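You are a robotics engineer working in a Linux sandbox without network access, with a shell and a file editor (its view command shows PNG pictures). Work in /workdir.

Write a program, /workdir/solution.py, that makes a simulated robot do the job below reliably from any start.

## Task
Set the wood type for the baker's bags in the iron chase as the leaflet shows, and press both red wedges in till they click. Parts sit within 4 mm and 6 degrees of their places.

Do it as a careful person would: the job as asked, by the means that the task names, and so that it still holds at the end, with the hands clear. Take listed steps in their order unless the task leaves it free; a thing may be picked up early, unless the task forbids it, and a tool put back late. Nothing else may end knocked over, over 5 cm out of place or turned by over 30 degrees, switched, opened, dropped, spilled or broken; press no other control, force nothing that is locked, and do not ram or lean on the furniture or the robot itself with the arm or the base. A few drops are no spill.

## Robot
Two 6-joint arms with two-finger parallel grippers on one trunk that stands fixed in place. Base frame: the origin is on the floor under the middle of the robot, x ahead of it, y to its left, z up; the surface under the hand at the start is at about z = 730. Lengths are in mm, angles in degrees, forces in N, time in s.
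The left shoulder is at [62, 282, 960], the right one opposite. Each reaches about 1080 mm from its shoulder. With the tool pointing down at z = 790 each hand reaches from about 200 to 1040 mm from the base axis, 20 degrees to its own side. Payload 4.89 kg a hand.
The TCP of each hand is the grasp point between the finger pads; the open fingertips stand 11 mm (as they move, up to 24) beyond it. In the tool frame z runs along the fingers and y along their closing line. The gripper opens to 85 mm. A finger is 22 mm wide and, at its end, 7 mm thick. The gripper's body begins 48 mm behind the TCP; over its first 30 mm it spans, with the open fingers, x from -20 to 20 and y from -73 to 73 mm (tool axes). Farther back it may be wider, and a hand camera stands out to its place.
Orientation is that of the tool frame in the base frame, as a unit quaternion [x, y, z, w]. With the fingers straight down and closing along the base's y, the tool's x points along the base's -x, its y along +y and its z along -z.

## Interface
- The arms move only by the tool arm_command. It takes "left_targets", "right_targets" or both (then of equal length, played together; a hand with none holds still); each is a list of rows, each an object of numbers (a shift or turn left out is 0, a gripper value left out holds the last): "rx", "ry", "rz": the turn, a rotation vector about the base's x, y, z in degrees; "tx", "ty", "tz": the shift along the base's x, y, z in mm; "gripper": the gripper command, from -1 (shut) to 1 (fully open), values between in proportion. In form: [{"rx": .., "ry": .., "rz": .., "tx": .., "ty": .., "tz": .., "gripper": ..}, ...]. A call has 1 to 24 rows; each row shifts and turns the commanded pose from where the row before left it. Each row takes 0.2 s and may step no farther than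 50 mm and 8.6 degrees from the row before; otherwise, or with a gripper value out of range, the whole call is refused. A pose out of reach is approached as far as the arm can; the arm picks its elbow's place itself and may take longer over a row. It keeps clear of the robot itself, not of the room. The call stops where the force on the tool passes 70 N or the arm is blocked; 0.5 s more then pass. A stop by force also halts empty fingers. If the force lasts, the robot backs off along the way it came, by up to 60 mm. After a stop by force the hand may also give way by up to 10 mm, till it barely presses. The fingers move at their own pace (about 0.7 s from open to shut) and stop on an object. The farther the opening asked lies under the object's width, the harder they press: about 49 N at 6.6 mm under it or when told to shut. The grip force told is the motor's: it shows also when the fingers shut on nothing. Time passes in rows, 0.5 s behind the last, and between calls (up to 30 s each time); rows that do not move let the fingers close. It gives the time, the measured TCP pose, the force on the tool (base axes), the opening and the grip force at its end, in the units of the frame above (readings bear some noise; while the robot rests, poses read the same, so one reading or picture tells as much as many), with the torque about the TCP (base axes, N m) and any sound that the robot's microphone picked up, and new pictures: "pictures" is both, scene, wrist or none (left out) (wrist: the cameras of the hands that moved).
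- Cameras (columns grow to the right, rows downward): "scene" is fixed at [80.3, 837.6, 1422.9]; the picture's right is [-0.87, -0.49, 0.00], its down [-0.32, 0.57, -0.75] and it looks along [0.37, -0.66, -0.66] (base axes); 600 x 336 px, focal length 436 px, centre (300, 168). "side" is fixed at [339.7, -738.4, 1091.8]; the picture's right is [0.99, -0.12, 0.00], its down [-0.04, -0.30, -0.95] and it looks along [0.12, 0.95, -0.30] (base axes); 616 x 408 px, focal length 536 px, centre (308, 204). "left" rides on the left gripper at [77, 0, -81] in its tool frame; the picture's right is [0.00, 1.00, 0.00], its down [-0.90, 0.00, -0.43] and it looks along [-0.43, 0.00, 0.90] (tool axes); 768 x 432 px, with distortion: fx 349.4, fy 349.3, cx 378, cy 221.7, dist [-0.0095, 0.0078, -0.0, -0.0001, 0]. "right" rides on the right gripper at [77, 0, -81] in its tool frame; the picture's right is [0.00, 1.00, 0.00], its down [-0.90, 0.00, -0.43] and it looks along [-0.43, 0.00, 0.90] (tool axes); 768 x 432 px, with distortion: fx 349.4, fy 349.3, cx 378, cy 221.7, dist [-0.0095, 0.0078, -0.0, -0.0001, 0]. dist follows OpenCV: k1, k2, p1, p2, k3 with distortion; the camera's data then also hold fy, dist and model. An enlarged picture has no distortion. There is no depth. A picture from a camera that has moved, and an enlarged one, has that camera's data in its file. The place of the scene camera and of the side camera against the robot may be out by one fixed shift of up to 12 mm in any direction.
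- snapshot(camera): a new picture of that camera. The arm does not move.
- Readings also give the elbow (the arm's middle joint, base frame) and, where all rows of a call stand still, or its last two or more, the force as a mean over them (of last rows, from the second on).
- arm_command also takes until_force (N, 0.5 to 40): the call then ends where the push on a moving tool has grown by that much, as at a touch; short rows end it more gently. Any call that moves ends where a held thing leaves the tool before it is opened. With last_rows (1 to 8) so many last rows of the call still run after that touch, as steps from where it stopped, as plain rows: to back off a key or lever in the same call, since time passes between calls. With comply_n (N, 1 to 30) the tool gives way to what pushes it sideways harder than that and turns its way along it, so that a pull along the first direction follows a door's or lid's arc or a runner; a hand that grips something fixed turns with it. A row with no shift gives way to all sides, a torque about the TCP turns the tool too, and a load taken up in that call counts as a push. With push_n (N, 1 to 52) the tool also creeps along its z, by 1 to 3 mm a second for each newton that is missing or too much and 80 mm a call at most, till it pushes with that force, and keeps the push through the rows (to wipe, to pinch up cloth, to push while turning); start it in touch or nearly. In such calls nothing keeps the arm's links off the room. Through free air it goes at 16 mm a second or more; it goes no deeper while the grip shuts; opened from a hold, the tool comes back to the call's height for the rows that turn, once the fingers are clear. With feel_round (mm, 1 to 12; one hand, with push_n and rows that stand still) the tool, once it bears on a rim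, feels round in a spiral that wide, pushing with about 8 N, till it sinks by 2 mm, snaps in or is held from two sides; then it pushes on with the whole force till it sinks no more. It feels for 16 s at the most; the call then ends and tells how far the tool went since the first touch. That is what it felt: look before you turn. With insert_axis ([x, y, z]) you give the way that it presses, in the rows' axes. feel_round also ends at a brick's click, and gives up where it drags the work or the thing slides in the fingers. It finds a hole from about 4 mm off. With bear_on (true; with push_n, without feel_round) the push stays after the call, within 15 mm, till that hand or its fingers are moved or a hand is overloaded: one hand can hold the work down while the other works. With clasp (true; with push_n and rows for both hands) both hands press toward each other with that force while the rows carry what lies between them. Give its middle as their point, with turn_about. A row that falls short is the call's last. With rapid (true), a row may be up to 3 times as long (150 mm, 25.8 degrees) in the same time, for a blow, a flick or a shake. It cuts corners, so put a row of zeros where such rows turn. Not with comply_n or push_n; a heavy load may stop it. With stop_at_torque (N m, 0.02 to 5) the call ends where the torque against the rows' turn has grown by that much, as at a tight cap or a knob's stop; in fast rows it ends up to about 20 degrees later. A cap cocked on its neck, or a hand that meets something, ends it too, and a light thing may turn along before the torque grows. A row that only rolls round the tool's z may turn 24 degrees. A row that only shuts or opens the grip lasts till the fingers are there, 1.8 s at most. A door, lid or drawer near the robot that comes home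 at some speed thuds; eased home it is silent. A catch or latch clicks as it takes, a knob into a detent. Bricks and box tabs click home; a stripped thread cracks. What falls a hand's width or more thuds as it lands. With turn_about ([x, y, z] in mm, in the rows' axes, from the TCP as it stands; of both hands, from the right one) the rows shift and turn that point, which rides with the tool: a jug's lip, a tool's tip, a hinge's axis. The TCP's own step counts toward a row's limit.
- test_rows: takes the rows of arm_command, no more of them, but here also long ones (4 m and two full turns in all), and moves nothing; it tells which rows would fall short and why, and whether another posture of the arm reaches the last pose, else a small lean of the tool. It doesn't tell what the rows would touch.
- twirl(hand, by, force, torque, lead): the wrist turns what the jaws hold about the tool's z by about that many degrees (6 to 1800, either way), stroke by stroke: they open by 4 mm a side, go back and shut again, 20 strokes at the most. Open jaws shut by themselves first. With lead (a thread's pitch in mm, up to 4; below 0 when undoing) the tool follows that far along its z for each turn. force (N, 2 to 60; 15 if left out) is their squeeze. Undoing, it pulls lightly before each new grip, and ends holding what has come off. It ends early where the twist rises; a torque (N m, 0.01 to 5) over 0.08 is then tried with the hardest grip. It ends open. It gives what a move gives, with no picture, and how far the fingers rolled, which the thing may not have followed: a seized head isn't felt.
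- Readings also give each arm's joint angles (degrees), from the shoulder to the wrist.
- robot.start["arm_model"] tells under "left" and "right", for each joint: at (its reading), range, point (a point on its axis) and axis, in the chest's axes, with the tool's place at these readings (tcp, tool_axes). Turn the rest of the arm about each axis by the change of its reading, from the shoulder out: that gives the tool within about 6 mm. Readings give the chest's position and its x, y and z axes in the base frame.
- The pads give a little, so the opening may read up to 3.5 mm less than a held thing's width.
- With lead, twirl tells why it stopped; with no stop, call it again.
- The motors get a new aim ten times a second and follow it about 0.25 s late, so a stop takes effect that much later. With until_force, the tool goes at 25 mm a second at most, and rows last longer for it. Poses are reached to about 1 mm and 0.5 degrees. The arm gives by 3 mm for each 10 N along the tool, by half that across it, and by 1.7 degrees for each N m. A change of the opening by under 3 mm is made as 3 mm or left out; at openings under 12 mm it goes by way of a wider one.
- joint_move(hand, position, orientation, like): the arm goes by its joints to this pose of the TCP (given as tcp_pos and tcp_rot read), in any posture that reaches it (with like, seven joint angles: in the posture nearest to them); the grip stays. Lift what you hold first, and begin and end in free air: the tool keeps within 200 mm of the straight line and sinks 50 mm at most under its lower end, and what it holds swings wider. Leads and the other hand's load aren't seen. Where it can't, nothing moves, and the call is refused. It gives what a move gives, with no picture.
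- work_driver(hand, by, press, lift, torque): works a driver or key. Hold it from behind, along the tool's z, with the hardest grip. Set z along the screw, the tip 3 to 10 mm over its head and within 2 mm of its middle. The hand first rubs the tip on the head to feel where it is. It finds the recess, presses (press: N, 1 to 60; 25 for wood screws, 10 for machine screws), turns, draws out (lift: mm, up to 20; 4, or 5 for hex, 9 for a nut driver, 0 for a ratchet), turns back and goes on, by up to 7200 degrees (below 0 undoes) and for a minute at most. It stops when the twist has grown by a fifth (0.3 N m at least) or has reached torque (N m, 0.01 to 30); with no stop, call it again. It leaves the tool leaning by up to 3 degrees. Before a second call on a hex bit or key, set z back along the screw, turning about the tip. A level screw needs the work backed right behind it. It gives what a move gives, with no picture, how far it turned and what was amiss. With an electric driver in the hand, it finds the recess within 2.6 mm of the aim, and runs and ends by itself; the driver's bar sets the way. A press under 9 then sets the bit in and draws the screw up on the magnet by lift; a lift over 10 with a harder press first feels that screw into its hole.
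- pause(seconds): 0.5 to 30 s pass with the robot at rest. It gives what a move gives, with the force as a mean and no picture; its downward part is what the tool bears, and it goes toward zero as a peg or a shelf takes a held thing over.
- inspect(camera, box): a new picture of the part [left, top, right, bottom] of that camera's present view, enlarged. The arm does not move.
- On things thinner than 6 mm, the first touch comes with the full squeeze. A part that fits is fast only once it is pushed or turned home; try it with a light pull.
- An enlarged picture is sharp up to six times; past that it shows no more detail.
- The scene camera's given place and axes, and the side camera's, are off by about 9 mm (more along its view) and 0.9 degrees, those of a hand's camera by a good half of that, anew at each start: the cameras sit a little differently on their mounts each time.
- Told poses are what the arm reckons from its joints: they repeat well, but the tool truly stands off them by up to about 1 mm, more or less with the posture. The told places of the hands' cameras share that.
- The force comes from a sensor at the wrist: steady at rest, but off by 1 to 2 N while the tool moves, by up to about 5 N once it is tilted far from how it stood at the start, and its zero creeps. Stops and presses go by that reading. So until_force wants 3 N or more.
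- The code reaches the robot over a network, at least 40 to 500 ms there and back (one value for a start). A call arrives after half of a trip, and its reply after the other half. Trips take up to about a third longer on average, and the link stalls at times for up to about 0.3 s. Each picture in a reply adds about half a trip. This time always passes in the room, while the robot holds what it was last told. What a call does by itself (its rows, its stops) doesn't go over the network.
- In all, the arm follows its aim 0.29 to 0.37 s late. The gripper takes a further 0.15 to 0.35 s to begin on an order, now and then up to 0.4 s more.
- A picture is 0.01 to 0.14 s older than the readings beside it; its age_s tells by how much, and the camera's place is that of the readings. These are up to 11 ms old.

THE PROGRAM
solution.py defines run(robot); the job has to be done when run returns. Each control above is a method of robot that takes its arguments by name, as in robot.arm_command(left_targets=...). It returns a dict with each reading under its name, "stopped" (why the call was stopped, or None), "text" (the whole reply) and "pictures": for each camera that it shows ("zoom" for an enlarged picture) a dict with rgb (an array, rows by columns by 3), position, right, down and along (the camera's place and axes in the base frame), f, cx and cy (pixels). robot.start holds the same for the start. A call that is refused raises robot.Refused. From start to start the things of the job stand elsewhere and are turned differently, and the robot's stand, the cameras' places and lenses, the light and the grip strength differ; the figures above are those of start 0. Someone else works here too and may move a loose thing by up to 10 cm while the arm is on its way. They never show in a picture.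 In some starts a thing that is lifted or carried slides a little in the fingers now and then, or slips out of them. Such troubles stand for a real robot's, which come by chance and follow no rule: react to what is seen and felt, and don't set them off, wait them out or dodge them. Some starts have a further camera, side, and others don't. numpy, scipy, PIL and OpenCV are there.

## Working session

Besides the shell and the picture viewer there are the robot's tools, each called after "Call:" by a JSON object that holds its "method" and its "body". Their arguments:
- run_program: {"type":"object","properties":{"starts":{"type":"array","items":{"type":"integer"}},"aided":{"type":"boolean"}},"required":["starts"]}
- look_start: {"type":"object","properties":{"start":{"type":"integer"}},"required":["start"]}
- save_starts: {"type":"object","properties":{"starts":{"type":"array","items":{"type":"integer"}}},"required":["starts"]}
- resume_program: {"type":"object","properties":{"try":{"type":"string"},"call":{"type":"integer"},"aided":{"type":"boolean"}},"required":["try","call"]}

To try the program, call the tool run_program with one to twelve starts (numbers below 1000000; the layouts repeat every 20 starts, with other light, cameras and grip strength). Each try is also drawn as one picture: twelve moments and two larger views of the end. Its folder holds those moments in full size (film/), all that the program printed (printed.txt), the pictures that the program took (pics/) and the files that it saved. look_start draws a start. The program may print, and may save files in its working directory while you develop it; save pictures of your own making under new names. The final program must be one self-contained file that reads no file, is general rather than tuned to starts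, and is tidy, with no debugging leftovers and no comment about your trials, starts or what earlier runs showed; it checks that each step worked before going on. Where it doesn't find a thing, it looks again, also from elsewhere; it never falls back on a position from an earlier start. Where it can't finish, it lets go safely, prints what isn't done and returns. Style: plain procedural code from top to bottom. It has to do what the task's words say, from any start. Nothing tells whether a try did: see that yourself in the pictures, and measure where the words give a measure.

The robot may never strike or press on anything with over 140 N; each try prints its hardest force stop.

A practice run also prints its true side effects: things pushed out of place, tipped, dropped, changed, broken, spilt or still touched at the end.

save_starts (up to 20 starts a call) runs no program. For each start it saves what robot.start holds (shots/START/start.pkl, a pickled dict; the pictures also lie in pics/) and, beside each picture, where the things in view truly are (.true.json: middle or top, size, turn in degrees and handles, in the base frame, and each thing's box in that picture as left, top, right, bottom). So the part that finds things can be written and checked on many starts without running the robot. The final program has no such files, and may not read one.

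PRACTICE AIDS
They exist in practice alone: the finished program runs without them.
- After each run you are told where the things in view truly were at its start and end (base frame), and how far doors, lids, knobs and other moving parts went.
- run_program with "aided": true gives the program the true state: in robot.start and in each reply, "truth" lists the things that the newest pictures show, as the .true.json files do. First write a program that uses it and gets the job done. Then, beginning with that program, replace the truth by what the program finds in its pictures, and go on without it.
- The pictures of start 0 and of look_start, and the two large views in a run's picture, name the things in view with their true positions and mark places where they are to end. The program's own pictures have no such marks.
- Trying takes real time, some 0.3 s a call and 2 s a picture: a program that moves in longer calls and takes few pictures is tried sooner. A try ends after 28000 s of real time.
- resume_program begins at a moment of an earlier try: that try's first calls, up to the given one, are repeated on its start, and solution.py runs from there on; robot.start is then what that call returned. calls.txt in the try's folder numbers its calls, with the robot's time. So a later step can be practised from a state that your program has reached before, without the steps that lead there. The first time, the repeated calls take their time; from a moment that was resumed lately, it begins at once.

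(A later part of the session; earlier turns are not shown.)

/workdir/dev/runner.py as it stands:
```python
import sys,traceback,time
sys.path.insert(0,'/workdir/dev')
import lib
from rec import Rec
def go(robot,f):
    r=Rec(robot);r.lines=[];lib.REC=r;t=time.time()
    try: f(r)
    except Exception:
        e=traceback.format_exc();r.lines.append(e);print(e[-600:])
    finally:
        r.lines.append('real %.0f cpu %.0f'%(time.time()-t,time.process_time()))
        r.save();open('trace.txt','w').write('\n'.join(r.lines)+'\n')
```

```bash
cd /workdir; cat runs/008_start0/trace.txt; echo ------; cat runs/008_start11/trace.txt; ls runs/008_start0 runs/008_start0/pics; wc -l dev/src/* dev/*.py; cat solution.py
```

```text
[6] chase [560.02 119.63 742.     0.     0.   -79.56]
[15] left False
[27] camera right [  -0.71  -32.61 -104.57   -0.06    0.19   -0.37] chase [553.37 117.82 741.5    0.     0.   -79.2 ] free z 743.66 misfit 0.16 5
[27] right True
[27] strip [509.35 314.29] True []
[27] block [467.5  415.06] True [('R', 0.87), ('P', 0.78)]
[27] block [554.13 598.67] True [('D', 0.85), ('A', 0.61)]
[27] wedge [692.23  90.47] True []
[27] block [703.83 147.12] True [('E', 0.89), ('F', 0.77)]
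[27] block [715.74 302.9 ] True [('R', 0.91), ('P', 0.77)]
[27] block [624.42 386.72] True [('F', 0.9), ('E', 0.69)]
[27] wedge [600.91 454.51] True []
[27] block [676.05 527.15] True [('B', 0.9), ('E', 0.65)]
[27] block [ 439.4 -206.4] True [('E', 0.9), ('F', 0.77)]
[27] strip [ 321.6  -140.65] True []
[27] block [488.54 -52.17] True [('P', 0.86), ('F', 0.69)]
[27] block [ 610.95 -263.2 ] True [('H', 0.89), ('N', 0.61)]
[27] block [ 579.86 -119.8 ] True [('A', 0.86), ('R', 0.71)]
[27] block [ 662.45 -118.7 ] True [('S', 0.89), ('F', 0.57)]
[27] block [566.03 -55.4 ] True [('N', 0.85), ('H', 0.69)]
real 66 cpu 13
------
[6] chase [ 817.77  -43.41  742.     -0.     -0.   -161.54]
[17] camera left [   2.95  -33.58 -110.02   -0.38   -0.62    1.  ] chase [ 815.47  -43.5   742.2    -0.     -0.   -162.88] free z 742.66 misfit 0.12 5
[17] left True
[29] camera right [  -1.13  -32.71 -108.76    0.16   -0.73    0.46] chase [ 815.87  -43.41  742.3    -0.     -0.   -162.44] free z 742.48 misfit 0.12 5
[29] right True
[29] wedge [636.   139.36] True []
[29] block [797.75 165.08] True [('R', 0.85), ('P', 0.77)]
[29] block [581.91 202.17] True [('R', 0.88), ('P', 0.8)]
[29] block [761.64 232.31] True [('D', 0.86), ('B', 0.59)]
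[29] block [583.92 225.73] True [('R', 0.88), ('P', 0.8)]
[29] strip [849.67 291.7 ] True []
[29] block [587.22 358.29] True [('B', 0.93), ('D', 0.67)]
[29] block [668.29 363.16] True [('F', 0.87), ('P', 0.68)]
[29] block [ 411.44 -736.3 ] False [('F', 0.59), ('P', 0.51)]
[29] block [ 832.97 -759.28] False [('F', 0.54), ('P', 0.51)]
[29] wedge [ 635.37 -478.48] True []
[29] strip [ 615.98 -358.17] True []
[29] block [ 642.47 -302.28] True [('A', 0.9), ('P', 0.69)]
[29] block [ 879.34 -237.06] True [('S', 0.83), ('F', 0.57)]
[29] block [ 718.97 -205.28] True [('N', 0.89), ('H', 0.67)]
[29] block [ 640.77 -203.83] True [('P', 0.9), ('F', 0.75)]
[29] block [ 664.97 -153.78] True [('H', 0.89), ('N', 0.64)]
[29] block [612.97 -78.55] True [('E', 0.9), ('F', 0.76)]
[29] block [543.74 -14.14] True [('E', 0.88), ('F', 0.75)]
real 75 cpu 14
runs/008_start0:
calls.txt
film
film.png
map.png
pics
printed.txt
rec.pkl
solution.py
trace.txt

runs/008_start0/pics:
000_left.json
000_left.png
000_right.json
000_right.png
000_scene.json
000_scene.png
000_side.json
000_side.png
001_left.json
001_left.png
002_left.json
002_left.png
005_right.json
005_right.png
006_right.json
006_right.png
009_left.json
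009_left.png
011_left.json
011_left.png
014_left.json
014_left.png
015_left.json
015_left.png
017_left.json
017_left.png
025_right.json
025_right.png
027_right.json
027_right.png
030_right.json
030_right.png
031_right.json
031_right.png
033_right.json
033_right.png
    9 dev/src/05_dev.py
  178 dev/src/10_model.py
  200 dev/src/20_see.py
  129 dev/src/30_find.py
  158 dev/src/40_move.py
  159 dev/src/50_survey.py
   66 dev/ba0.py
   46 dev/glyph.py
   17 dev/grid.py
   33 dev/lib.py
   11 dev/mont.py
   43 dev/mot.py
   15 dev/rec.py
   20 dev/rect.py
   12 dev/runner.py
   19 dev/t1.py
   39 dev/t2.py
   21 dev/t3.py
   17 dev/t4.py
   25 dev/vis.py
 1217 total
import sys; sys.path.insert(0,'/workdir/dev')
from runner import go
from lib import *
def main(robot):
    job=begin(robot)
    views=overview(job)
    job['chase']=find_chase(views,job['table'])
    trace('chase',difference(job['chase']))
    for h in HANDS: trace(h,measure_camera(job,h))
    chart_table(job,views)
    for t in job['things']:
        trace(t['family'],t['xy'],t['whole'],[(k,round(v[1],2)) for k,v in list(t.get('readings',{}).items())[:2]])
    hm=heights(job)
    cv2.imwrite('map.png',np.uint8(np.dstack([np.clip(hm*3,0,255),job['top']*100,np.clip(hm,0,255)])))
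def run(robot): go(robot,main)
```

```bash
cd /workdir; cat dev/src/05_dev.py dev/src/10_model.py dev/src/20_see.py
```

```text
def trace(*a):
    import numpy as _n
    with _n.printoptions(precision=2,suppress=True,linewidth=250):
        s=' '.join(('%.2f'%x if isinstance(x,(float,_n.floating)) else str(x)) for x in a)
    r=globals().get('REC')
    if r is not None:
        s='[%d] '%(len(r.log)-1)+s
        r.lines.append(s)
    else: print(s)
"""Sets FRESH BREAD in the iron chase as the leaflet shows, and locks it with the two wedges.

Lengths are in mm and angles in degrees; poses are 4 x 4 matrices.  The chase's frame has x along
the lines of type, y away from the notches and z = 0 on its floor.  A part's frame has its origin
under the middle of the part and the chase's axes when it is set.
"""
import itertools

import cv2
import numpy as np
from numpy.linalg import inv, norm
from scipy.ndimage import gaussian_filter1d
from scipy.optimize import least_squares
from scipy.spatial import ConvexHull
from scipy.spatial.transform import Rotation

# ---------------------------------------------------------------- the things

WIDTHS = dict(F=25, R=28, E=25.5, S=27.5, H=30.5, B=26.5, A=28.5, D=28, N=30, P=26)
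BLOCK_DEPTH, BLOCK_BODY, BLOCK_HEIGHT = 42, 20, 23
LINE_LENGTH, STRIP_SIDE = 136.5, 15
WEDGE_LENGTH, WEDGE_THICK, WEDGE_HEIGHT = 30, 14, 22
PLATE, WALL = 12, 13
OUTER_X, OUTER_Y = 82.1, 75.7
INNER_X, HEAD_Y, FOOT_Y = 69.6, 63.0, -54.3
NOTCH_X, NOTCH_HALF, NOTCH_Y = 35, 15.7, -66.2

# Usual colours of the top and of the side of each material.
COLOURS = dict(table=[(125, 150, 112), (125, 150, 112)], wood=[(205, 165, 105), (125, 100, 55)],
               ink=[(72, 70, 68), (48, 40, 28)], strip=[(150, 90, 68), (85, 52, 34)],
               wedge=[(170, 55, 48), (88, 30, 24)], iron=[(75, 76, 78), (34, 34, 34)],
               plate=[(190, 190, 188), (150, 155, 148)], finger=[(40, 42, 40), (40, 42, 40)])
MATERIALS = list(COLOURS)


def pose(position=(0, 0, 0), axes='z', angles=0):
    T = np.eye(4)
    T[:3, :3] = Rotation.from_euler(axes, angles, degrees=True).as_matrix()
    T[:3, 3] = position
    return T


def offset(x):
    """The pose for a shift x[:3] and a rotation vector x[3:]."""
    T = pose(x[:3])
    T[:3, :3] = Rotation.from_rotvec(x[3:], degrees=True).as_matrix()
    return T


def difference(T):
    return np.r_[T[:3, 3], Rotation.from_matrix(T[:3, :3]).as_rotvec(degrees=True)]


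def apply(T, points):
    return np.asarray(points, float) @ T[:3, :3].T + T[:3, 3]


def heading(direction):
    return np.degrees(np.arctan2(direction[1], direction[0]))


def wrap(angle, period=360):
    return (angle + period / 2) % period - period / 2


def unit(vectors):
    return vectors / np.maximum(norm(vectors, axis=-1, keepdims=True), 1e-9)


def box(xs, ys, zs):
    return np.array(list(itertools.product(xs, ys, zs)), float)


def make_model(solids, spacing=2.0, only_at_z=None):
    """A model from convex solids (material, corners): their planes, and points along their edges."""
    planes, points, tangents = [], [], []
    for _, corners in solids:
        hull = ConvexHull(corners)
        faces = np.unique(hull.equations.round(5) + 0.0, axis=0)
        planes.append(faces)
        on = abs(corners @ faces[:, :3].T + faces[:, 3]) < 5e-3
        for i, j in itertools.combinations(hull.vertices, 2):
            a, b = corners[i], corners[j]
            length = norm(b - a)
            if (on[i] & on[j]).sum() < 2 or length < 3.5 or not (only_at_z is None or a[2] == b[2] == only_at_z):
                continue
            count = max(1, int(length / spacing))
            points += [a + (b - a) * (k + 1) / (count + 1) for k in range(count)]
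            tangents += [(b - a) / length] * count
    most = max(map(len, planes))
    corners = np.vstack([corners for _, corners in solids])
    low, high = corners.min(0), corners.max(0)
    return dict(planes=np.array([np.vstack([p] + [p[:1]] * (most - len(p))) for p in planes]),
                materials=np.array([MATERIALS.index(material) for material, _ in solids]),
                solids=[corners for _, corners in solids], points=np.array(points), tangents=np.array(tangents),
                middle=(low + high) / 2, size=high - low, corners=box(*zip(low, high)))


def glyph(letter):
    """The mirrored letter as convex outlines, one for each stroke."""
    a, h, c, pen = WIDTHS[letter] / 2 - 4.85, 15.4, 4.5, 2.6
    stem, post = [(a, h), (a, -h)], [(-a, h), (-a, -h)]

    def bowl(top, bottom, x):
        return [(a, top), (x + c, top), (x, top - c), (x, bottom + c), (x + c, bottom), (a, bottom)]

    lines = dict(
        F=[stem, [(a, h), (-a, h)], [(a, 0), (-4.6, 0)]],
        E=[stem, [(a, h), (-a, h)], [(a, 0), (-4.6, 0)], [(a, -h), (-a, -h)]],
        R=[stem, bowl(h, -1, -a), [(-0.3, -1), (-a, -h)]],
        P=[stem, bowl(h, -2, -a)],
        B=[stem, bowl(h, 0.5, -7.6), bowl(0.5, -h, -a)],
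        D=[stem, bowl(h, -h, -a)],
        H=[stem, post, [(a, 0), (-a, 0)]],
        N=[stem, post, [(a, h), (-a, -h)]],
        A=[[(a, -h), (a, h - c), (a - c, h), (c - a, h), (-a, h - c), (-a, -h)], [(a, -3.05), (-a, -3.05)]],
        S=[[(-a, h), (a - c, h), (a, h - c), (a, c), (a - c, 0), (c - a, 0), (-a, -c), (-a, c - h), (c - a, -h),
            (a, -h)]])[letter]
    square = pen * np.array([(1, 1), (1, -1), (-1, 1), (-1, -1)])
    octagon = np.vstack([square * (1, np.sqrt(2) - 1), square * (np.sqrt(2) - 1, 1)])
    strokes = []
    for line in lines:
        for i, (p, q) in enumerate(zip(line, line[1:])):
            straight = p[0] == q[0] or p[1] == q[1]
            first = square if straight and i == 0 else octagon
            last = square if straight and i == len(line) - 2 else octagon
            outline = np.vstack([first + p, last + q])
            strokes.append(outline[ConvexHull(outline).vertices])
    return strokes


def block_model(letter):
    x, y = WIDTHS[letter] / 2, BLOCK_DEPTH / 2
    relief = [np.array([(*p, z) for p in stroke for z in (BLOCK_BODY, BLOCK_HEIGHT)]) for stroke in glyph(letter)]
    return make_model([('wood', box((-x, x), (-y, y), (0, BLOCK_BODY)))] + [('ink', r) for r in relief])


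def chase_model():
    z = (0, WALL)
    walls = [box((-OUTER_X, OUTER_X), (HEAD_Y, OUTER_Y), z), box((-OUTER_X, OUTER_X), (-OUTER_Y, NOTCH_Y), z),
             box((NOTCH_HALF - NOTCH_X, NOTCH_X - NOTCH_HALF), (-OUTER_Y, FOOT_Y), z)]
    for side in (-1, 1):
        walls += [box((side * INNER_X, side * OUTER_X), (-OUTER_Y, OUTER_Y), z),
                  box((side * (NOTCH_X + NOTCH_HALF), side * OUTER_X), (-OUTER_Y, FOOT_Y), z)]
    plate = box((-89.3, 89.3), (-83, 83), (-PLATE, 0))
    return make_model([('plate', plate)] + [('iron', wall) for wall in walls], 3.0, WALL)


def strip_model():
    x, y = LINE_LENGTH / 2, STRIP_SIDE / 2 - 0.2
    return make_model([('strip', box((-x, x), (-y, y), (0.4, STRIP_SIDE - 0.6)))], 1.5)


def wedge_model():
    x, y = WEDGE_LENGTH / 2, WEDGE_THICK / 2 - 0.2
    body, nose = box((-x, x), (-y, y), (8, WEDGE_HEIGHT - 0.3)), box((-x, x), (-4.3, 4.3), [0])
    return make_model([('wedge', np.vstack([body, nose]))], 1.0)


def fingertip(opening):
    """How far the fingertips stand beyond the TCP."""
    return float(np.interp(opening, [0, 15, 22, 30, 42, 50, 60, 85], [23.8, 24.1, 24, 23.5, 22.1, 21, 18.8, 10.8]))


def fingers_model(opening):
    """Generous outlines of both fingers in the tool's frame, for what they hide."""
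    tip, y = fingertip(opening), opening / 2
    solids = []
    for side in (-1, 1):
        solids.append(np.vstack([box((-12, 12), (side * (y - 0.5), side * (y + 9)), [tip + 1]),
                                 box((-16, 16), (side * (y - 0.5), side * (y + 24)), [tip - 40])]))
        solids.append(box((-21, 21), (side * y / 2, side * (y + 45)), (tip - 90, tip - 36)))
    return make_model([('finger', corners) for corners in solids], 50)


MODELS = {letter: block_model(letter) for letter in WIDTHS}
MODELS.update(strip=strip_model(), wedge=wedge_model(), chase=chase_model())


# ---------------------------------------------------------------- pictures

def shades(rgb):
    """Log brightness, redness and yellowness, which tell the materials apart in any light."""
    r, g, b = np.moveaxis(np.log(np.asarray(rgb, np.float32) + 12), -1, 0)
    return np.stack([(r + g + b) / 9, r - g, g - b], -1)


SHADES = shades([COLOURS[material] for material in MATERIALS])


def white_balance(picture):
    """Channel gains that give the table its usual colour."""
    rgb = picture['rgb'][::4, ::4].reshape(-1, 3).astype(np.float32)
    green = rgb[:, 1] - (rgb[:, 0] + rgb[:, 2]) / 2
    gains = np.divide(COLOURS['table'][0], np.median(rgb[green >= np.percentile(green, 60)], axis=0) + 1)
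    return gains / gains[1]


def make_view(picture, mount, gains, tool, opening):
    """A picture with its camera's pose (`mount` leads from the TCP, in the camera's told axes, to the lens)."""
    told = tool.copy()
    told[:3, :3] = Rotation.from_matrix(np.column_stack([picture[k] for k in ('right', 'down', 'along')])).as_matrix()
    rgb = (picture['rgb'] * gains).astype(np.float32)
    return dict(rgb=rgb, shades=shades(cv2.GaussianBlur(rgb, (0, 0), 0.7)), told=told, pose=told @ mount,
                focal=np.array([picture['f'], picture.get('fy', picture['f'])]),
                centre=np.array([picture['cx'], picture['cy']]) - 0.5,
                dist=np.array(picture.get('dist', np.zeros(5)), float),
                tool=tool, fingers=(fingers_model(opening), tool))


def to_pixels(view, points):
    """Pixels of points given in the camera's frame."""
    x, y = np.moveaxis(points[..., :2] / np.maximum(points[..., 2:], 1e-3), -1, 0)
    k1, k2, p1, p2, k3 = view['dist']
    r = np.minimum(x * x + y * y, 4)
    gain = 1 + r * (k1 + r * (k2 + r * k3))
    bent = np.stack([x * gain + 2 * p1 * x * y + p2 * (r + 2 * x * x),
                     y * gain + 2 * p2 * x * y + p1 * (r + 2 * y * y)], -1)
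    return bent * view['focal'] + view['centre']


def project(view, points):
    return to_pixels(view, apply(inv(view['pose']), points))


def inside(view, uv, margin=3):
    height, width = view['rgb'].shape[:2]
    return ((uv >= margin) & (uv <= (width - 1 - margin, height - 1 - margin))).all(-1)


def sample(image, uv):
    return cv2.remap(image, uv.astype(np.float32), None, cv2.INTER_LINEAR, borderMode=cv2.BORDER_REPLICATE)


def cast(bodies, eye, rays):
    """For each ray: how far it gets, which body it meets (-1 for none) and the shades expected there."""
    depth, body = np.full(len(rays), np.inf), np.full(len(rays), -1)
    expected = np.tile(SHADES[0, 0], (len(rays), 1))
    for index, (model, T) in enumerate(bodies):
        towards = apply(T, model['middle']) - eye
        near = np.flatnonzero(towards @ towards - (rays @ towards) ** 2 <= model['size'] @ model['size'] / 4)
        normals = model['planes'][..., :3]
        slope = np.tensordot(rays[near] @ T[:3, :3], normals, (1, 2)) + 1e-12
        t = -(normals @ apply(inv(T), eye) + model['planes'][..., 3]) / slope
        entering = np.where(slope < 0, t, -np.inf)
        first = entering.max(2)
        first[(first > np.where(slope > 0, t, np.inf).min(2)) | (first < 0)] = np.inf
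        solid, hits = first.argmin(1), np.flatnonzero(first.min(1) < depth[near])
        solid, met = solid[hits], near[hits]
        sideways = normals[solid, entering[hits, solid].argmax(1)] @ T[2, :3] < 0.75
        depth[met], body[met] = first[hits, solid], index
        expected[met] = SHADES[model['materials'][solid], sideways.astype(int)]
    return depth, body, expected


def visible_edges(view, model, T, others=()):
    """The model's edge points that should show, their normals in the picture and the contrast across them."""
    eye = view['pose'][:3, 3]
    points = apply(T, model['points'])
    keep = inside(view, project(view, points), 5)
    points, tangents = points[keep], model['tangents'][keep] @ T[:3, :3].T
    distance = norm(points - eye, axis=1)
    across = unit(np.cross(tangents, points - eye))
    rays = unit(np.concatenate([points + across * step - eye for step in (-1.0, -0.1, 0.1, 1.0)]))
    depth, body, expected = cast([(model, T), view['fingers'], *others], eye, rays)
    depth, body, expected = depth.reshape(4, -1), body.reshape(4, -1), expected.reshape(4, -1, 3)
    contrast = expected[2] - expected[1]
    good = (((body[1:3] == 0) & (abs(depth[1:3] - distance) < 0.8)).any(0) & (depth[1:3] > distance - 0.8).all(0)
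            & (body != 1).all(0) & (norm(contrast, axis=1) > 0.12)
            & (norm(expected[3] - expected[0] - contrast, axis=1) < 0.45 * norm(contrast, axis=1)))
    points, tangents, across = points[good], tangents[good], across[good]
    uv = project(view, points)
    normals = unit(project(view, points + 0.1 * tangents) - uv)[:, ::-1] * (1, -1)
    reach = ((project(view, points + 0.1 * across) - uv) * normals).sum(1) * 10
    return dict(points=model['points'][keep][good], normals=normals * np.sign(reach)[:, None],
                contrast=contrast[good], scale=float(np.median(abs(reach))) if good.any() else 1.0)


def edge_scores(view, edges, poses, width):
    """For each pose, how much of the expected contrast the picture has within `width` of the edges."""
    if len(edges['points']) < 8:
        return np.zeros(len(poses))
    stride = 1 + len(edges['points']) // 200
    points, normals, contrast = (edges[key][::stride] for key in ('points', 'normals', 'contrast'))
    relative = inv(view['pose']) @ np.asarray(poses)
    uv = to_pixels(view, points @ relative[:, :3, :3].transpose(0, 2, 1) + relative[:, None, :3, 3])
    step = normals * max(1.5, width * edges['scale'])
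    change = sample(view['shades'], uv + step) - sample(view['shades'], uv - step)
    return np.clip((change * contrast).sum(2) / (contrast ** 2).sum(1), -0.3, 0.8).mean(1) / 0.8


def match_edges(view, edges, T, reach):
    """Where each edge point is seen, within `reach` of where the pose puts it, and whether it is."""
    uv = project(view, apply(T, edges['points']))
    half = int(2 * max(1.5, reach * edges['scale'])) + 8
    steps = np.arange(-half, half + 1) / 2
    colours = sample(view['rgb'], uv[:, None] + edges['normals'][:, None] * steps[:, None])
    strength = norm(gaussian_filter1d(colours, 1.8, axis=1, order=1), axis=2)
    smooth = shades(gaussian_filter1d(colours, 1.5, axis=1))
    contrast = edges['contrast'][:, None]
    share = ((smooth[:, 12:] - smooth[:, :-12]) * contrast).sum(2) / (contrast ** 2).sum(2)
    before, here, after, steps = strength[:, 5:-7], strength[:, 6:-6], strength[:, 7:-5], steps[6:-6]
    merit = np.clip(share, 0, 1) * np.sqrt(here) * ((here >= before) & (here > after) & (share > 0.22))
    rows, best = np.arange(len(uv)), (merit / (1 + (steps / steps[-1]) ** 2)).argmax(1)
    before, here, after = before[rows, best], here[rows, best], after[rows, best]
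    shift = steps[best] + (after - before) / np.maximum(4 * (2 * here - before - after), 1e-6)
    found = merit[rows, best] > 0
    return uv + edges['normals'] * np.where(found, shift, 0)[:, None], found


def edge_errors(view, camera, T, edges, seen):
    uv = to_pixels(view, apply(inv(camera) @ T, edges['points']))
    return ((uv - seen) * edges['normals']).sum(1) / edges['scale']


def fit(views, model, move, spreads, others=(), reaches=(3, 1.5, 0.8)):
    """Fits the pose move(x) to the edges in the pictures; x is expected within `spreads` of zero.

    Gives the pose and the share of the edge points that are seen where it puts them.
    """
    x, spreads, quality = np.zeros(len(spreads)), np.array(spreads, float), 0
    for reach in reaches:
        matches, total = [], 0
        for view in views:
            edges = visible_edges(view, model, move(x), others)
            if len(edges['points']) >= 8:
                seen, found = match_edges(view, edges, move(x), reach)
                total += len(found)
                matches.append((view, dict(edges, points=edges['points'][found], normals=edges['normals'][found]),
                                seen[found]))
        if sum(len(seen) for _, _, seen in matches) < 12:
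            return move(x), 0.0

        def errors(y):
            return np.concatenate([edge_errors(view, view['pose'], move(y), *rest) for view, *rest in matches])

        slopes = np.column_stack([errors(x + 0.01 * e) - errors(x) for e in np.eye(len(x))]) / 0.01
        for soft in (reach / 2, reach / 3, reach / 4, reach / 4):
            left = errors(x)
            weighted = slopes.T / (1 + (left / soft) ** 2)
            x = x - np.linalg.solve(weighted @ slopes + np.diag(spreads ** -2), weighted @ left + x / spreads ** 2)
        slack = np.concatenate([np.full(len(seen), max(0.55, 0.9 / edges['scale'])) for _, edges, seen in matches])
        quality = (abs(errors(x)) < slack).sum() / total
    return move(x), quality


def about_middle(model, T, axes):
    """move(x) for shifts along, and turns about, the given axes through the model's middle."""
    pivot = axes.copy()
    pivot[:3, 3] = apply(T, model['middle'])
    rest = inv(pivot) @ T
    return lambda x: pivot @ offset(x) @ rest


def search(views, model, T, axes, grid, others=(), width=1.5):
    """The best pose of a grid of shifts and turns round T (six lists of values), and its score."""
    pivot = axes.copy()
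    pivot[:3, 3] = apply(T, model['middle'])
    x = np.array(list(itertools.product(*grid)), float)
    steps = np.tile(np.eye(4), (len(x), 1, 1))
    steps[:, :3, :3], steps[:, :3, 3] = Rotation.from_rotvec(x[:, 3:], degrees=True).as_matrix(), x[:, :3]
    poses = pivot @ steps @ inv(pivot) @ T
    scores = np.mean([edge_scores(view, visible_edges(view, model, T, others), poses, width) for view in views], axis=0)
    return poses[scores.argmax()], scores.max()


def span(half, step):
    return np.arange(-half, half + step / 2, step)


def fit_lying(views, kind, T, others=(), shift=0, turn=0):
    """Fits a thing that lies level, first searching `shift` and `turn` round the pose given."""
    model = MODELS[kind]
    if shift:
        grid = [span(shift, 2), span(shift, 2), [0], [0], [0], span(turn, min(6, 200 / model['size'].max()))]
        T, _ = search(views, model, T, np.eye(4), grid, others)
    return fit(views, model, about_middle(model, T, np.eye(4)), [10, 10, 0.12, 0.03, 0.03, 10], others)
```

```bash
cd /workdir; cat dev/src/30_find.py dev/src/40_move.py
```

```text
# ---------------------------------------------------------------- finding things

def letter_template(letter):
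    """The block's face at one pixel a millimetre, rows along its y: wood is 1 and ink 0."""
    width, fine = int(WIDTHS[letter]), 8
    face = np.ones((BLOCK_DEPTH * fine, width * fine), np.float32)
    for stroke in glyph(letter):
        cv2.fillConvexPoly(face, np.int32((stroke + (width / 2, BLOCK_DEPTH / 2)) * fine), 0)
    return cv2.GaussianBlur(cv2.resize(face, (width, BLOCK_DEPTH), interpolation=cv2.INTER_AREA), (0, 0), 0.7)


TEMPLATES = {letter: letter_template(letter) for letter in WIDTHS}


def plan(view, T, xs, ys):
    """The shades on the xy plane of a frame (rows along y), and where the picture shows that plane."""
    x, y = np.meshgrid(xs, ys)
    points = apply(inv(view['pose']) @ T, np.stack([x, y, 0 * x], -1))
    uv = to_pixels(view, points)
    open_to_view = np.ones(view['rgb'].shape[:2], np.uint8)
    model, tool = view['fingers']
    for corners in model['solids']:
        cv2.fillConvexPoly(open_to_view, cv2.convexHull(np.int32(project(view, apply(tool, corners)))), 0)
    return sample(view['shades'], uv), inside(view, uv) & (points[..., 2] > 30) & (sample(open_to_view, uv) > 0)


def is_table(shade):
    return (shade[..., 1] < -0.06) & (shade[..., 2] - shade[..., 1] > 0.2)


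def disc(radius):
    return cv2.getStructuringElement(cv2.MORPH_ELLIPSE, (2 * radius + 1, 2 * radius + 1))


def read_letter(view, xy, floor, reach=14):
    """Readings (likeness, letter, pose) of a block that lies face up near xy, the likeliest first."""
    best = {}
    for yaw in range(0, 360, 9):
        T = pose((*xy, floor + BLOCK_HEIGHT - 1), 'z', yaw)
        xs, ys = span(reach + 15, 1), span(reach + 21, 1)
        shade, _ = plan(view, T, xs, ys)
        warmth = np.ascontiguousarray(shade.sum(-1))
        for letter, template in TEMPLATES.items():
            _, likeness, _, (i, j) = cv2.minMaxLoc(cv2.matchTemplate(warmth, template, cv2.TM_CCOEFF_NORMED))
            if likeness > best.get(letter, [0])[0]:
                middle = (xs[i] + (template.shape[1] - 1) / 2, ys[j] + (BLOCK_DEPTH - 1) / 2, 1 - BLOCK_HEIGHT)
                best[letter] = (likeness, letter, T @ pose(middle))
    return sorted(best.values(), key=lambda reading: -reading[0])


def letter_likeness(view, letter, T):
    """How well the picture agrees with that letter's face at that pose, from -1 to 1."""
    template = TEMPLATES[letter]
    xs, ys = (span((n - 1) / 2, 1) for n in template.shape[::-1])
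    shade, shown = plan(view, T @ pose((0, 0, BLOCK_HEIGHT - 1)), xs, ys)
    if shown.mean() < 0.7:
        return 0.0
    return float(np.nan_to_num(np.corrcoef(shade.sum(-1)[shown], template[shown])[0, 1]))


def blobs(view, table, reach=650):
    """Patches in the parts' colours that have table round them: (family, middle, yaw, whole)."""
    eye, level = view['pose'][:3, 3], table + 12
    half = min(reach, round(2 * (eye[2] - level)))
    xs = span(half, 1)
    shade, shown = plan(view, pose((*eye[:2], level)), xs, xs)
    red, yellow = shade[..., 1], shade[..., 2]
    warm = np.uint8(shown & (red > 0.07) & (red + yellow > 0.3))
    warm = cv2.morphologyEx(cv2.morphologyEx(warm, cv2.MORPH_CLOSE, disc(4)), cv2.MORPH_OPEN, disc(2))
    green = shown & is_table(shade)
    count, labels, stats, _ = cv2.connectedComponentsWithStats(warm)
    found = []
    for label in range(1, count):
        left, top, width, height, area = stats[label]
        if not 250 < area < 7000:
            continue
        window = np.s_[max(top - 16, 0):top + height + 16, max(left - 16, 0):left + width + 16]
        patch = np.uint8(labels[window] == label)
        ring = (cv2.dilate(patch, disc(15)) > cv2.dilate(patch, disc(5))) & shown[window]
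        rows, columns = np.nonzero(patch)
        middle, sides, angle = cv2.minAreaRect(np.column_stack([columns, rows]).astype(np.float32))
        r, y = (np.median(channel[window][patch > 0]) for channel in (red, yellow))
        family = 'strip' if max(sides) > 70 and r > y else 'wedge' if r - y > 0.35 else 'block' if y > r else None
        if family:
            found.append(dict(family=family, xy=eye[:2] + xs[0] + middle + (window[1].start, window[0].start),
                              yaw=angle + 90 * (sides[1] > sides[0]), length=max(sides),
                              whole=shown[window][cv2.dilate(patch, disc(3)) > 0].all(),
                              on_table=ring.any() and green[window][ring].mean() > 0.45))
    return found


def chase_guesses(view, table):
    """Middles and yaws of the patches that may be the chase: pale, of its size, and framed in dark."""
    eye, level = view['pose'][:3, 3], table + PLATE + WALL
    xs = span(min(700, round(2 * (eye[2] - level))), 2)
    shade, shown = plan(view, pose((*eye[:2], level)), xs, xs)
    green = shown & is_table(shade)
    if not green.any():
        return []
    nearby = [cv2.blur(np.float32(image), (151, 151)) for image in (shade[..., 0] * green, green)]
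    pale = np.uint8(shown & ~green & (shade[..., 0] > nearby[0] / (nearby[1] + 1e-3) - 0.07))
    count, labels, stats, _ = cv2.connectedComponentsWithStats(cv2.morphologyEx(pale, cv2.MORPH_OPEN, disc(4)))
    guesses = []
    for label in range(1, count):
        points = np.argwhere(labels == label)[:, ::-1].astype(np.float32) if 2000 < stats[label, 4] < 5500 else None
        if points is not None:
            middle, sides, angle = cv2.minAreaRect(points)
            if 50 < min(sides) and max(sides) < 82:
                guesses.append((eye[:2] + xs[0] + 2 * np.array(middle), angle))
    return guesses


def find_chase(views, table):
    """The chase's pose in the picture that shows it best, or None."""
    best, best_quality = None, 0.55
    for view in views:
        for xy, angle in chase_guesses(view, table):
            for quarter in range(4):
                start = pose((*xy, table + PLATE), 'z', angle + 90 * quarter) @ pose((0, 3, 0))
                start, _ = search([view], MODELS['chase'], start, np.eye(4),
                                  [span(15, 3), span(15, 3), [0], [0], [0], span(4, 2)], width=2.5)
                T, quality = fit([view], MODELS['chase'], about_middle(MODELS['chase'], start, np.eye(4)),
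                                 [10, 10, 5, 0.3, 0.3, 5])
                quality *= min(1, len(visible_edges(view, MODELS['chase'], T)['points']) / 250)
                if quality > best_quality:
                    best, best_quality = pose((*T[:2, 3], table + PLATE), 'z', heading(T[:, 0])), quality
    return best


# ---------------------------------------------------------------- the arms

HANDS = ('left', 'right')
SIDE = dict(left=1, right=-1)
DOWN = pose(axes='y', angles=180)
TRAVEL = 96  # height of the TCP over the table between places
HAND_OUTLINE = np.vstack([box((-20, 20), (-65, 65), (-48, -78)), box((70, 100), (-22, 22), (-72, -100)),
                          box((-42, 42), (-42, 42), (-115, -170))])


class GiveUp(Exception):
    """The job can't be finished."""


def tool_pose(job, hand):
    T = pose(job['reading'][hand + '_tcp_pos'])
    T[:3, :3] = Rotation.from_quat(job['reading'][hand + '_tcp_rot']).as_matrix()
    return T


def opening(job, hand):
    return job['reading'][hand + '_opening']


def pointing(position, yaw, pitch=0):
    """The tool's pose; a positive pitch raises the camera's side."""
    return pose(position, 'ZY', (yaw, pitch)) @ DOWN


def raised(T, height):
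    return pose((0, 0, height)) @ T


def at_height(T, z):
    return raised(T, z - T[2, 3])


def shoulder(job, hand):
    return np.add(job['reading']['chest position'], job['robot'].start['arm_model'][hand]['point'][0])


def arm_heading(job, hand, T):
    """The heading of the arm's plane when the tool is at T."""
    out = (apply(T, (0, 0, -242)) - shoulder(job, hand))[:2]
    return heading(out) + SIDE[hand] * np.degrees(np.arcsin(133 / max(norm(out), 134)))


def tool_angles(job, hand, T):
    """Yaw, pitch and roll of the tool, the yaw as the wrist gets there without passing its stop."""
    yaw, pitch, roll = Rotation.from_matrix((T @ DOWN)[:3, :3]).as_euler('ZYX', degrees=True)
    middle = arm_heading(job, hand, T)
    return np.array([middle + wrap(yaw - middle), pitch, roll])


def wrist_joints(job, hand, T):
    """The middles of the two wrist joints behind the tool."""
    plane = pose(axes='z', angles=arm_heading(job, hand, T))
    second = apply(T, (0, 0, -242))
    return second - 100 * unit(np.cross(T[:3, 2], plane[:3, 1])) - 133 * -SIDE[hand] * plane[:3, 1], second


def reaches(job, hand, T):
    first, second = wrist_joints(job, hand, T)
    return (280 < norm(first - shoulder(job, hand)) < 803 and norm((second - shoulder(job, hand))[:2]) > 220
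            and abs(tool_angles(job, hand, T)[0] - arm_heading(job, hand, T)) < 166)


def command(job, hand, rows, **options):
    """Plays rows and tells whether all of them ran."""
    rows = [{key: float(value) for key, value in row.items()} for row in rows]
    job['reading'] = job['robot'].arm_command(**{hand + '_targets': rows}, **options)
    return not job['reading']['stopped']


def move(job, hand, target, step=45, grip=None, rest=0, picture=False, force=None):
    """Moves the tool in a straight line; tells whether it arrived without a stop.

    `grip` is an opening in mm, `rest` a number of still rows at the end, `force` ends the move at a touch.
    """
    start = job['aim'][hand]
    ends = np.array([np.r_[T[:3, 3], tool_angles(job, hand, T)] for T in (start, target)])
    change = ends[1] - ends[0]
    count = int(max(1, np.ceil(norm(change[:3]) / step), np.ceil(abs(change[3:]).sum() / min(8.3, step))))
    path = [pose(p[:3], 'ZYX', p[3:]) @ DOWN for p in np.linspace(ends[0], ends[1], count + 1)]
    rows = [dict(zip(('tx', 'ty', 'tz', 'rx', 'ry', 'rz'), np.r_[b[:3, 3] - a[:3, 3], difference(b @ inv(a))[3:]]))
            for a, b in zip(path, path[1:])] + [dict(tx=0)] * rest
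    if grip is not None:
        rows[0]['gripper'] = min(grip / 42.5 - 1, 1)
    for first in range(0, len(rows), 24):
        options = dict(until_force=force) if force else {}
        if picture and first + 24 >= len(rows):
            options['pictures'] = 'wrist'
        if not command(job, hand, rows[first:first + 24], **options):
            job['aim'][hand] = tool_pose(job, hand)
            return False
    lag = difference(inv(target) @ tool_pose(job, hand))
    near = norm(lag[:3]) < 3 and norm(lag[3:]) < 2.5
    job['aim'][hand] = target @ offset(lag * (0.25 if near else 1))
    return near


def shift(job, hand, by, **options):
    return move(job, hand, pose(by) @ job['aim'][hand], **options)


def feel(job, hand, by, force=4, step=1.0):
    """Moves slowly until the tool touches something; tells whether it did."""
    return not shift(job, hand, by, step=step, force=force)


def set_opening(job, hand, width):
    command(job, hand, [dict(gripper=min(width / 42.5 - 1, 1))])


def rise(job, hand, height=TRAVEL, **options):
    if job['aim'][hand][2, 3] < job['table'] + height - 3:
        return move(job, hand, at_height(job['aim'][hand], job['table'] + height), step=22, **options)
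    return True


def park(job, hand):
    target = pointing(shoulder(job, hand) + (330, 50 * SIDE[hand], 0), 0)
    target[2, 3] = job['table'] + 260
    if norm(job['aim'][hand][:3, 3] - target[:3, 3]) > 10:
        rise(job, hand, 150)
        move(job, hand, target)


def travel(job, hand, target, **options):
    """Clears the other hand away, lifts this one over the things and takes it to the target."""
    park(job, HANDS[hand == 'left'])
    return rise(job, hand) and move(job, hand, target, **options)


def last_view(job, hand):
    """The hand camera's picture of the last move, or a new one."""
    if hand not in (job['reading'].get('pictures') or {}):
        command(job, hand, [dict(tx=0)] * 2, pictures='wrist')
    picture = job['reading']['pictures'][hand]
    return make_view(picture, job['mount'][hand], job['gains'][hand], tool_pose(job, hand), opening(job, hand))


def look_from(job, hand, target, **options):
    travel(job, hand, target, rest=2, picture=True, **options)
    return last_view(job, hand)


def viewpoint(job, hand, point, yaw, distance, pitches=(10, 0, 22, -12)):
    """A pose within reach from which the camera sees the point, as near the middle of its picture as can be."""
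    home = unit((shoulder(job, hand) - point) * (1, 1, 0))
    for retreat, pitch in itertools.product(range(0, 200, 20), pitches):
        T = pointing((0, 0, 0), yaw, pitch)
        T[:3, 3] = point + home * retreat - apply(T, np.array([77, 0, -81]) + distance * np.array([-0.43, 0, 0.9]))
        if reaches(job, hand, T):
            return T
    return None
```

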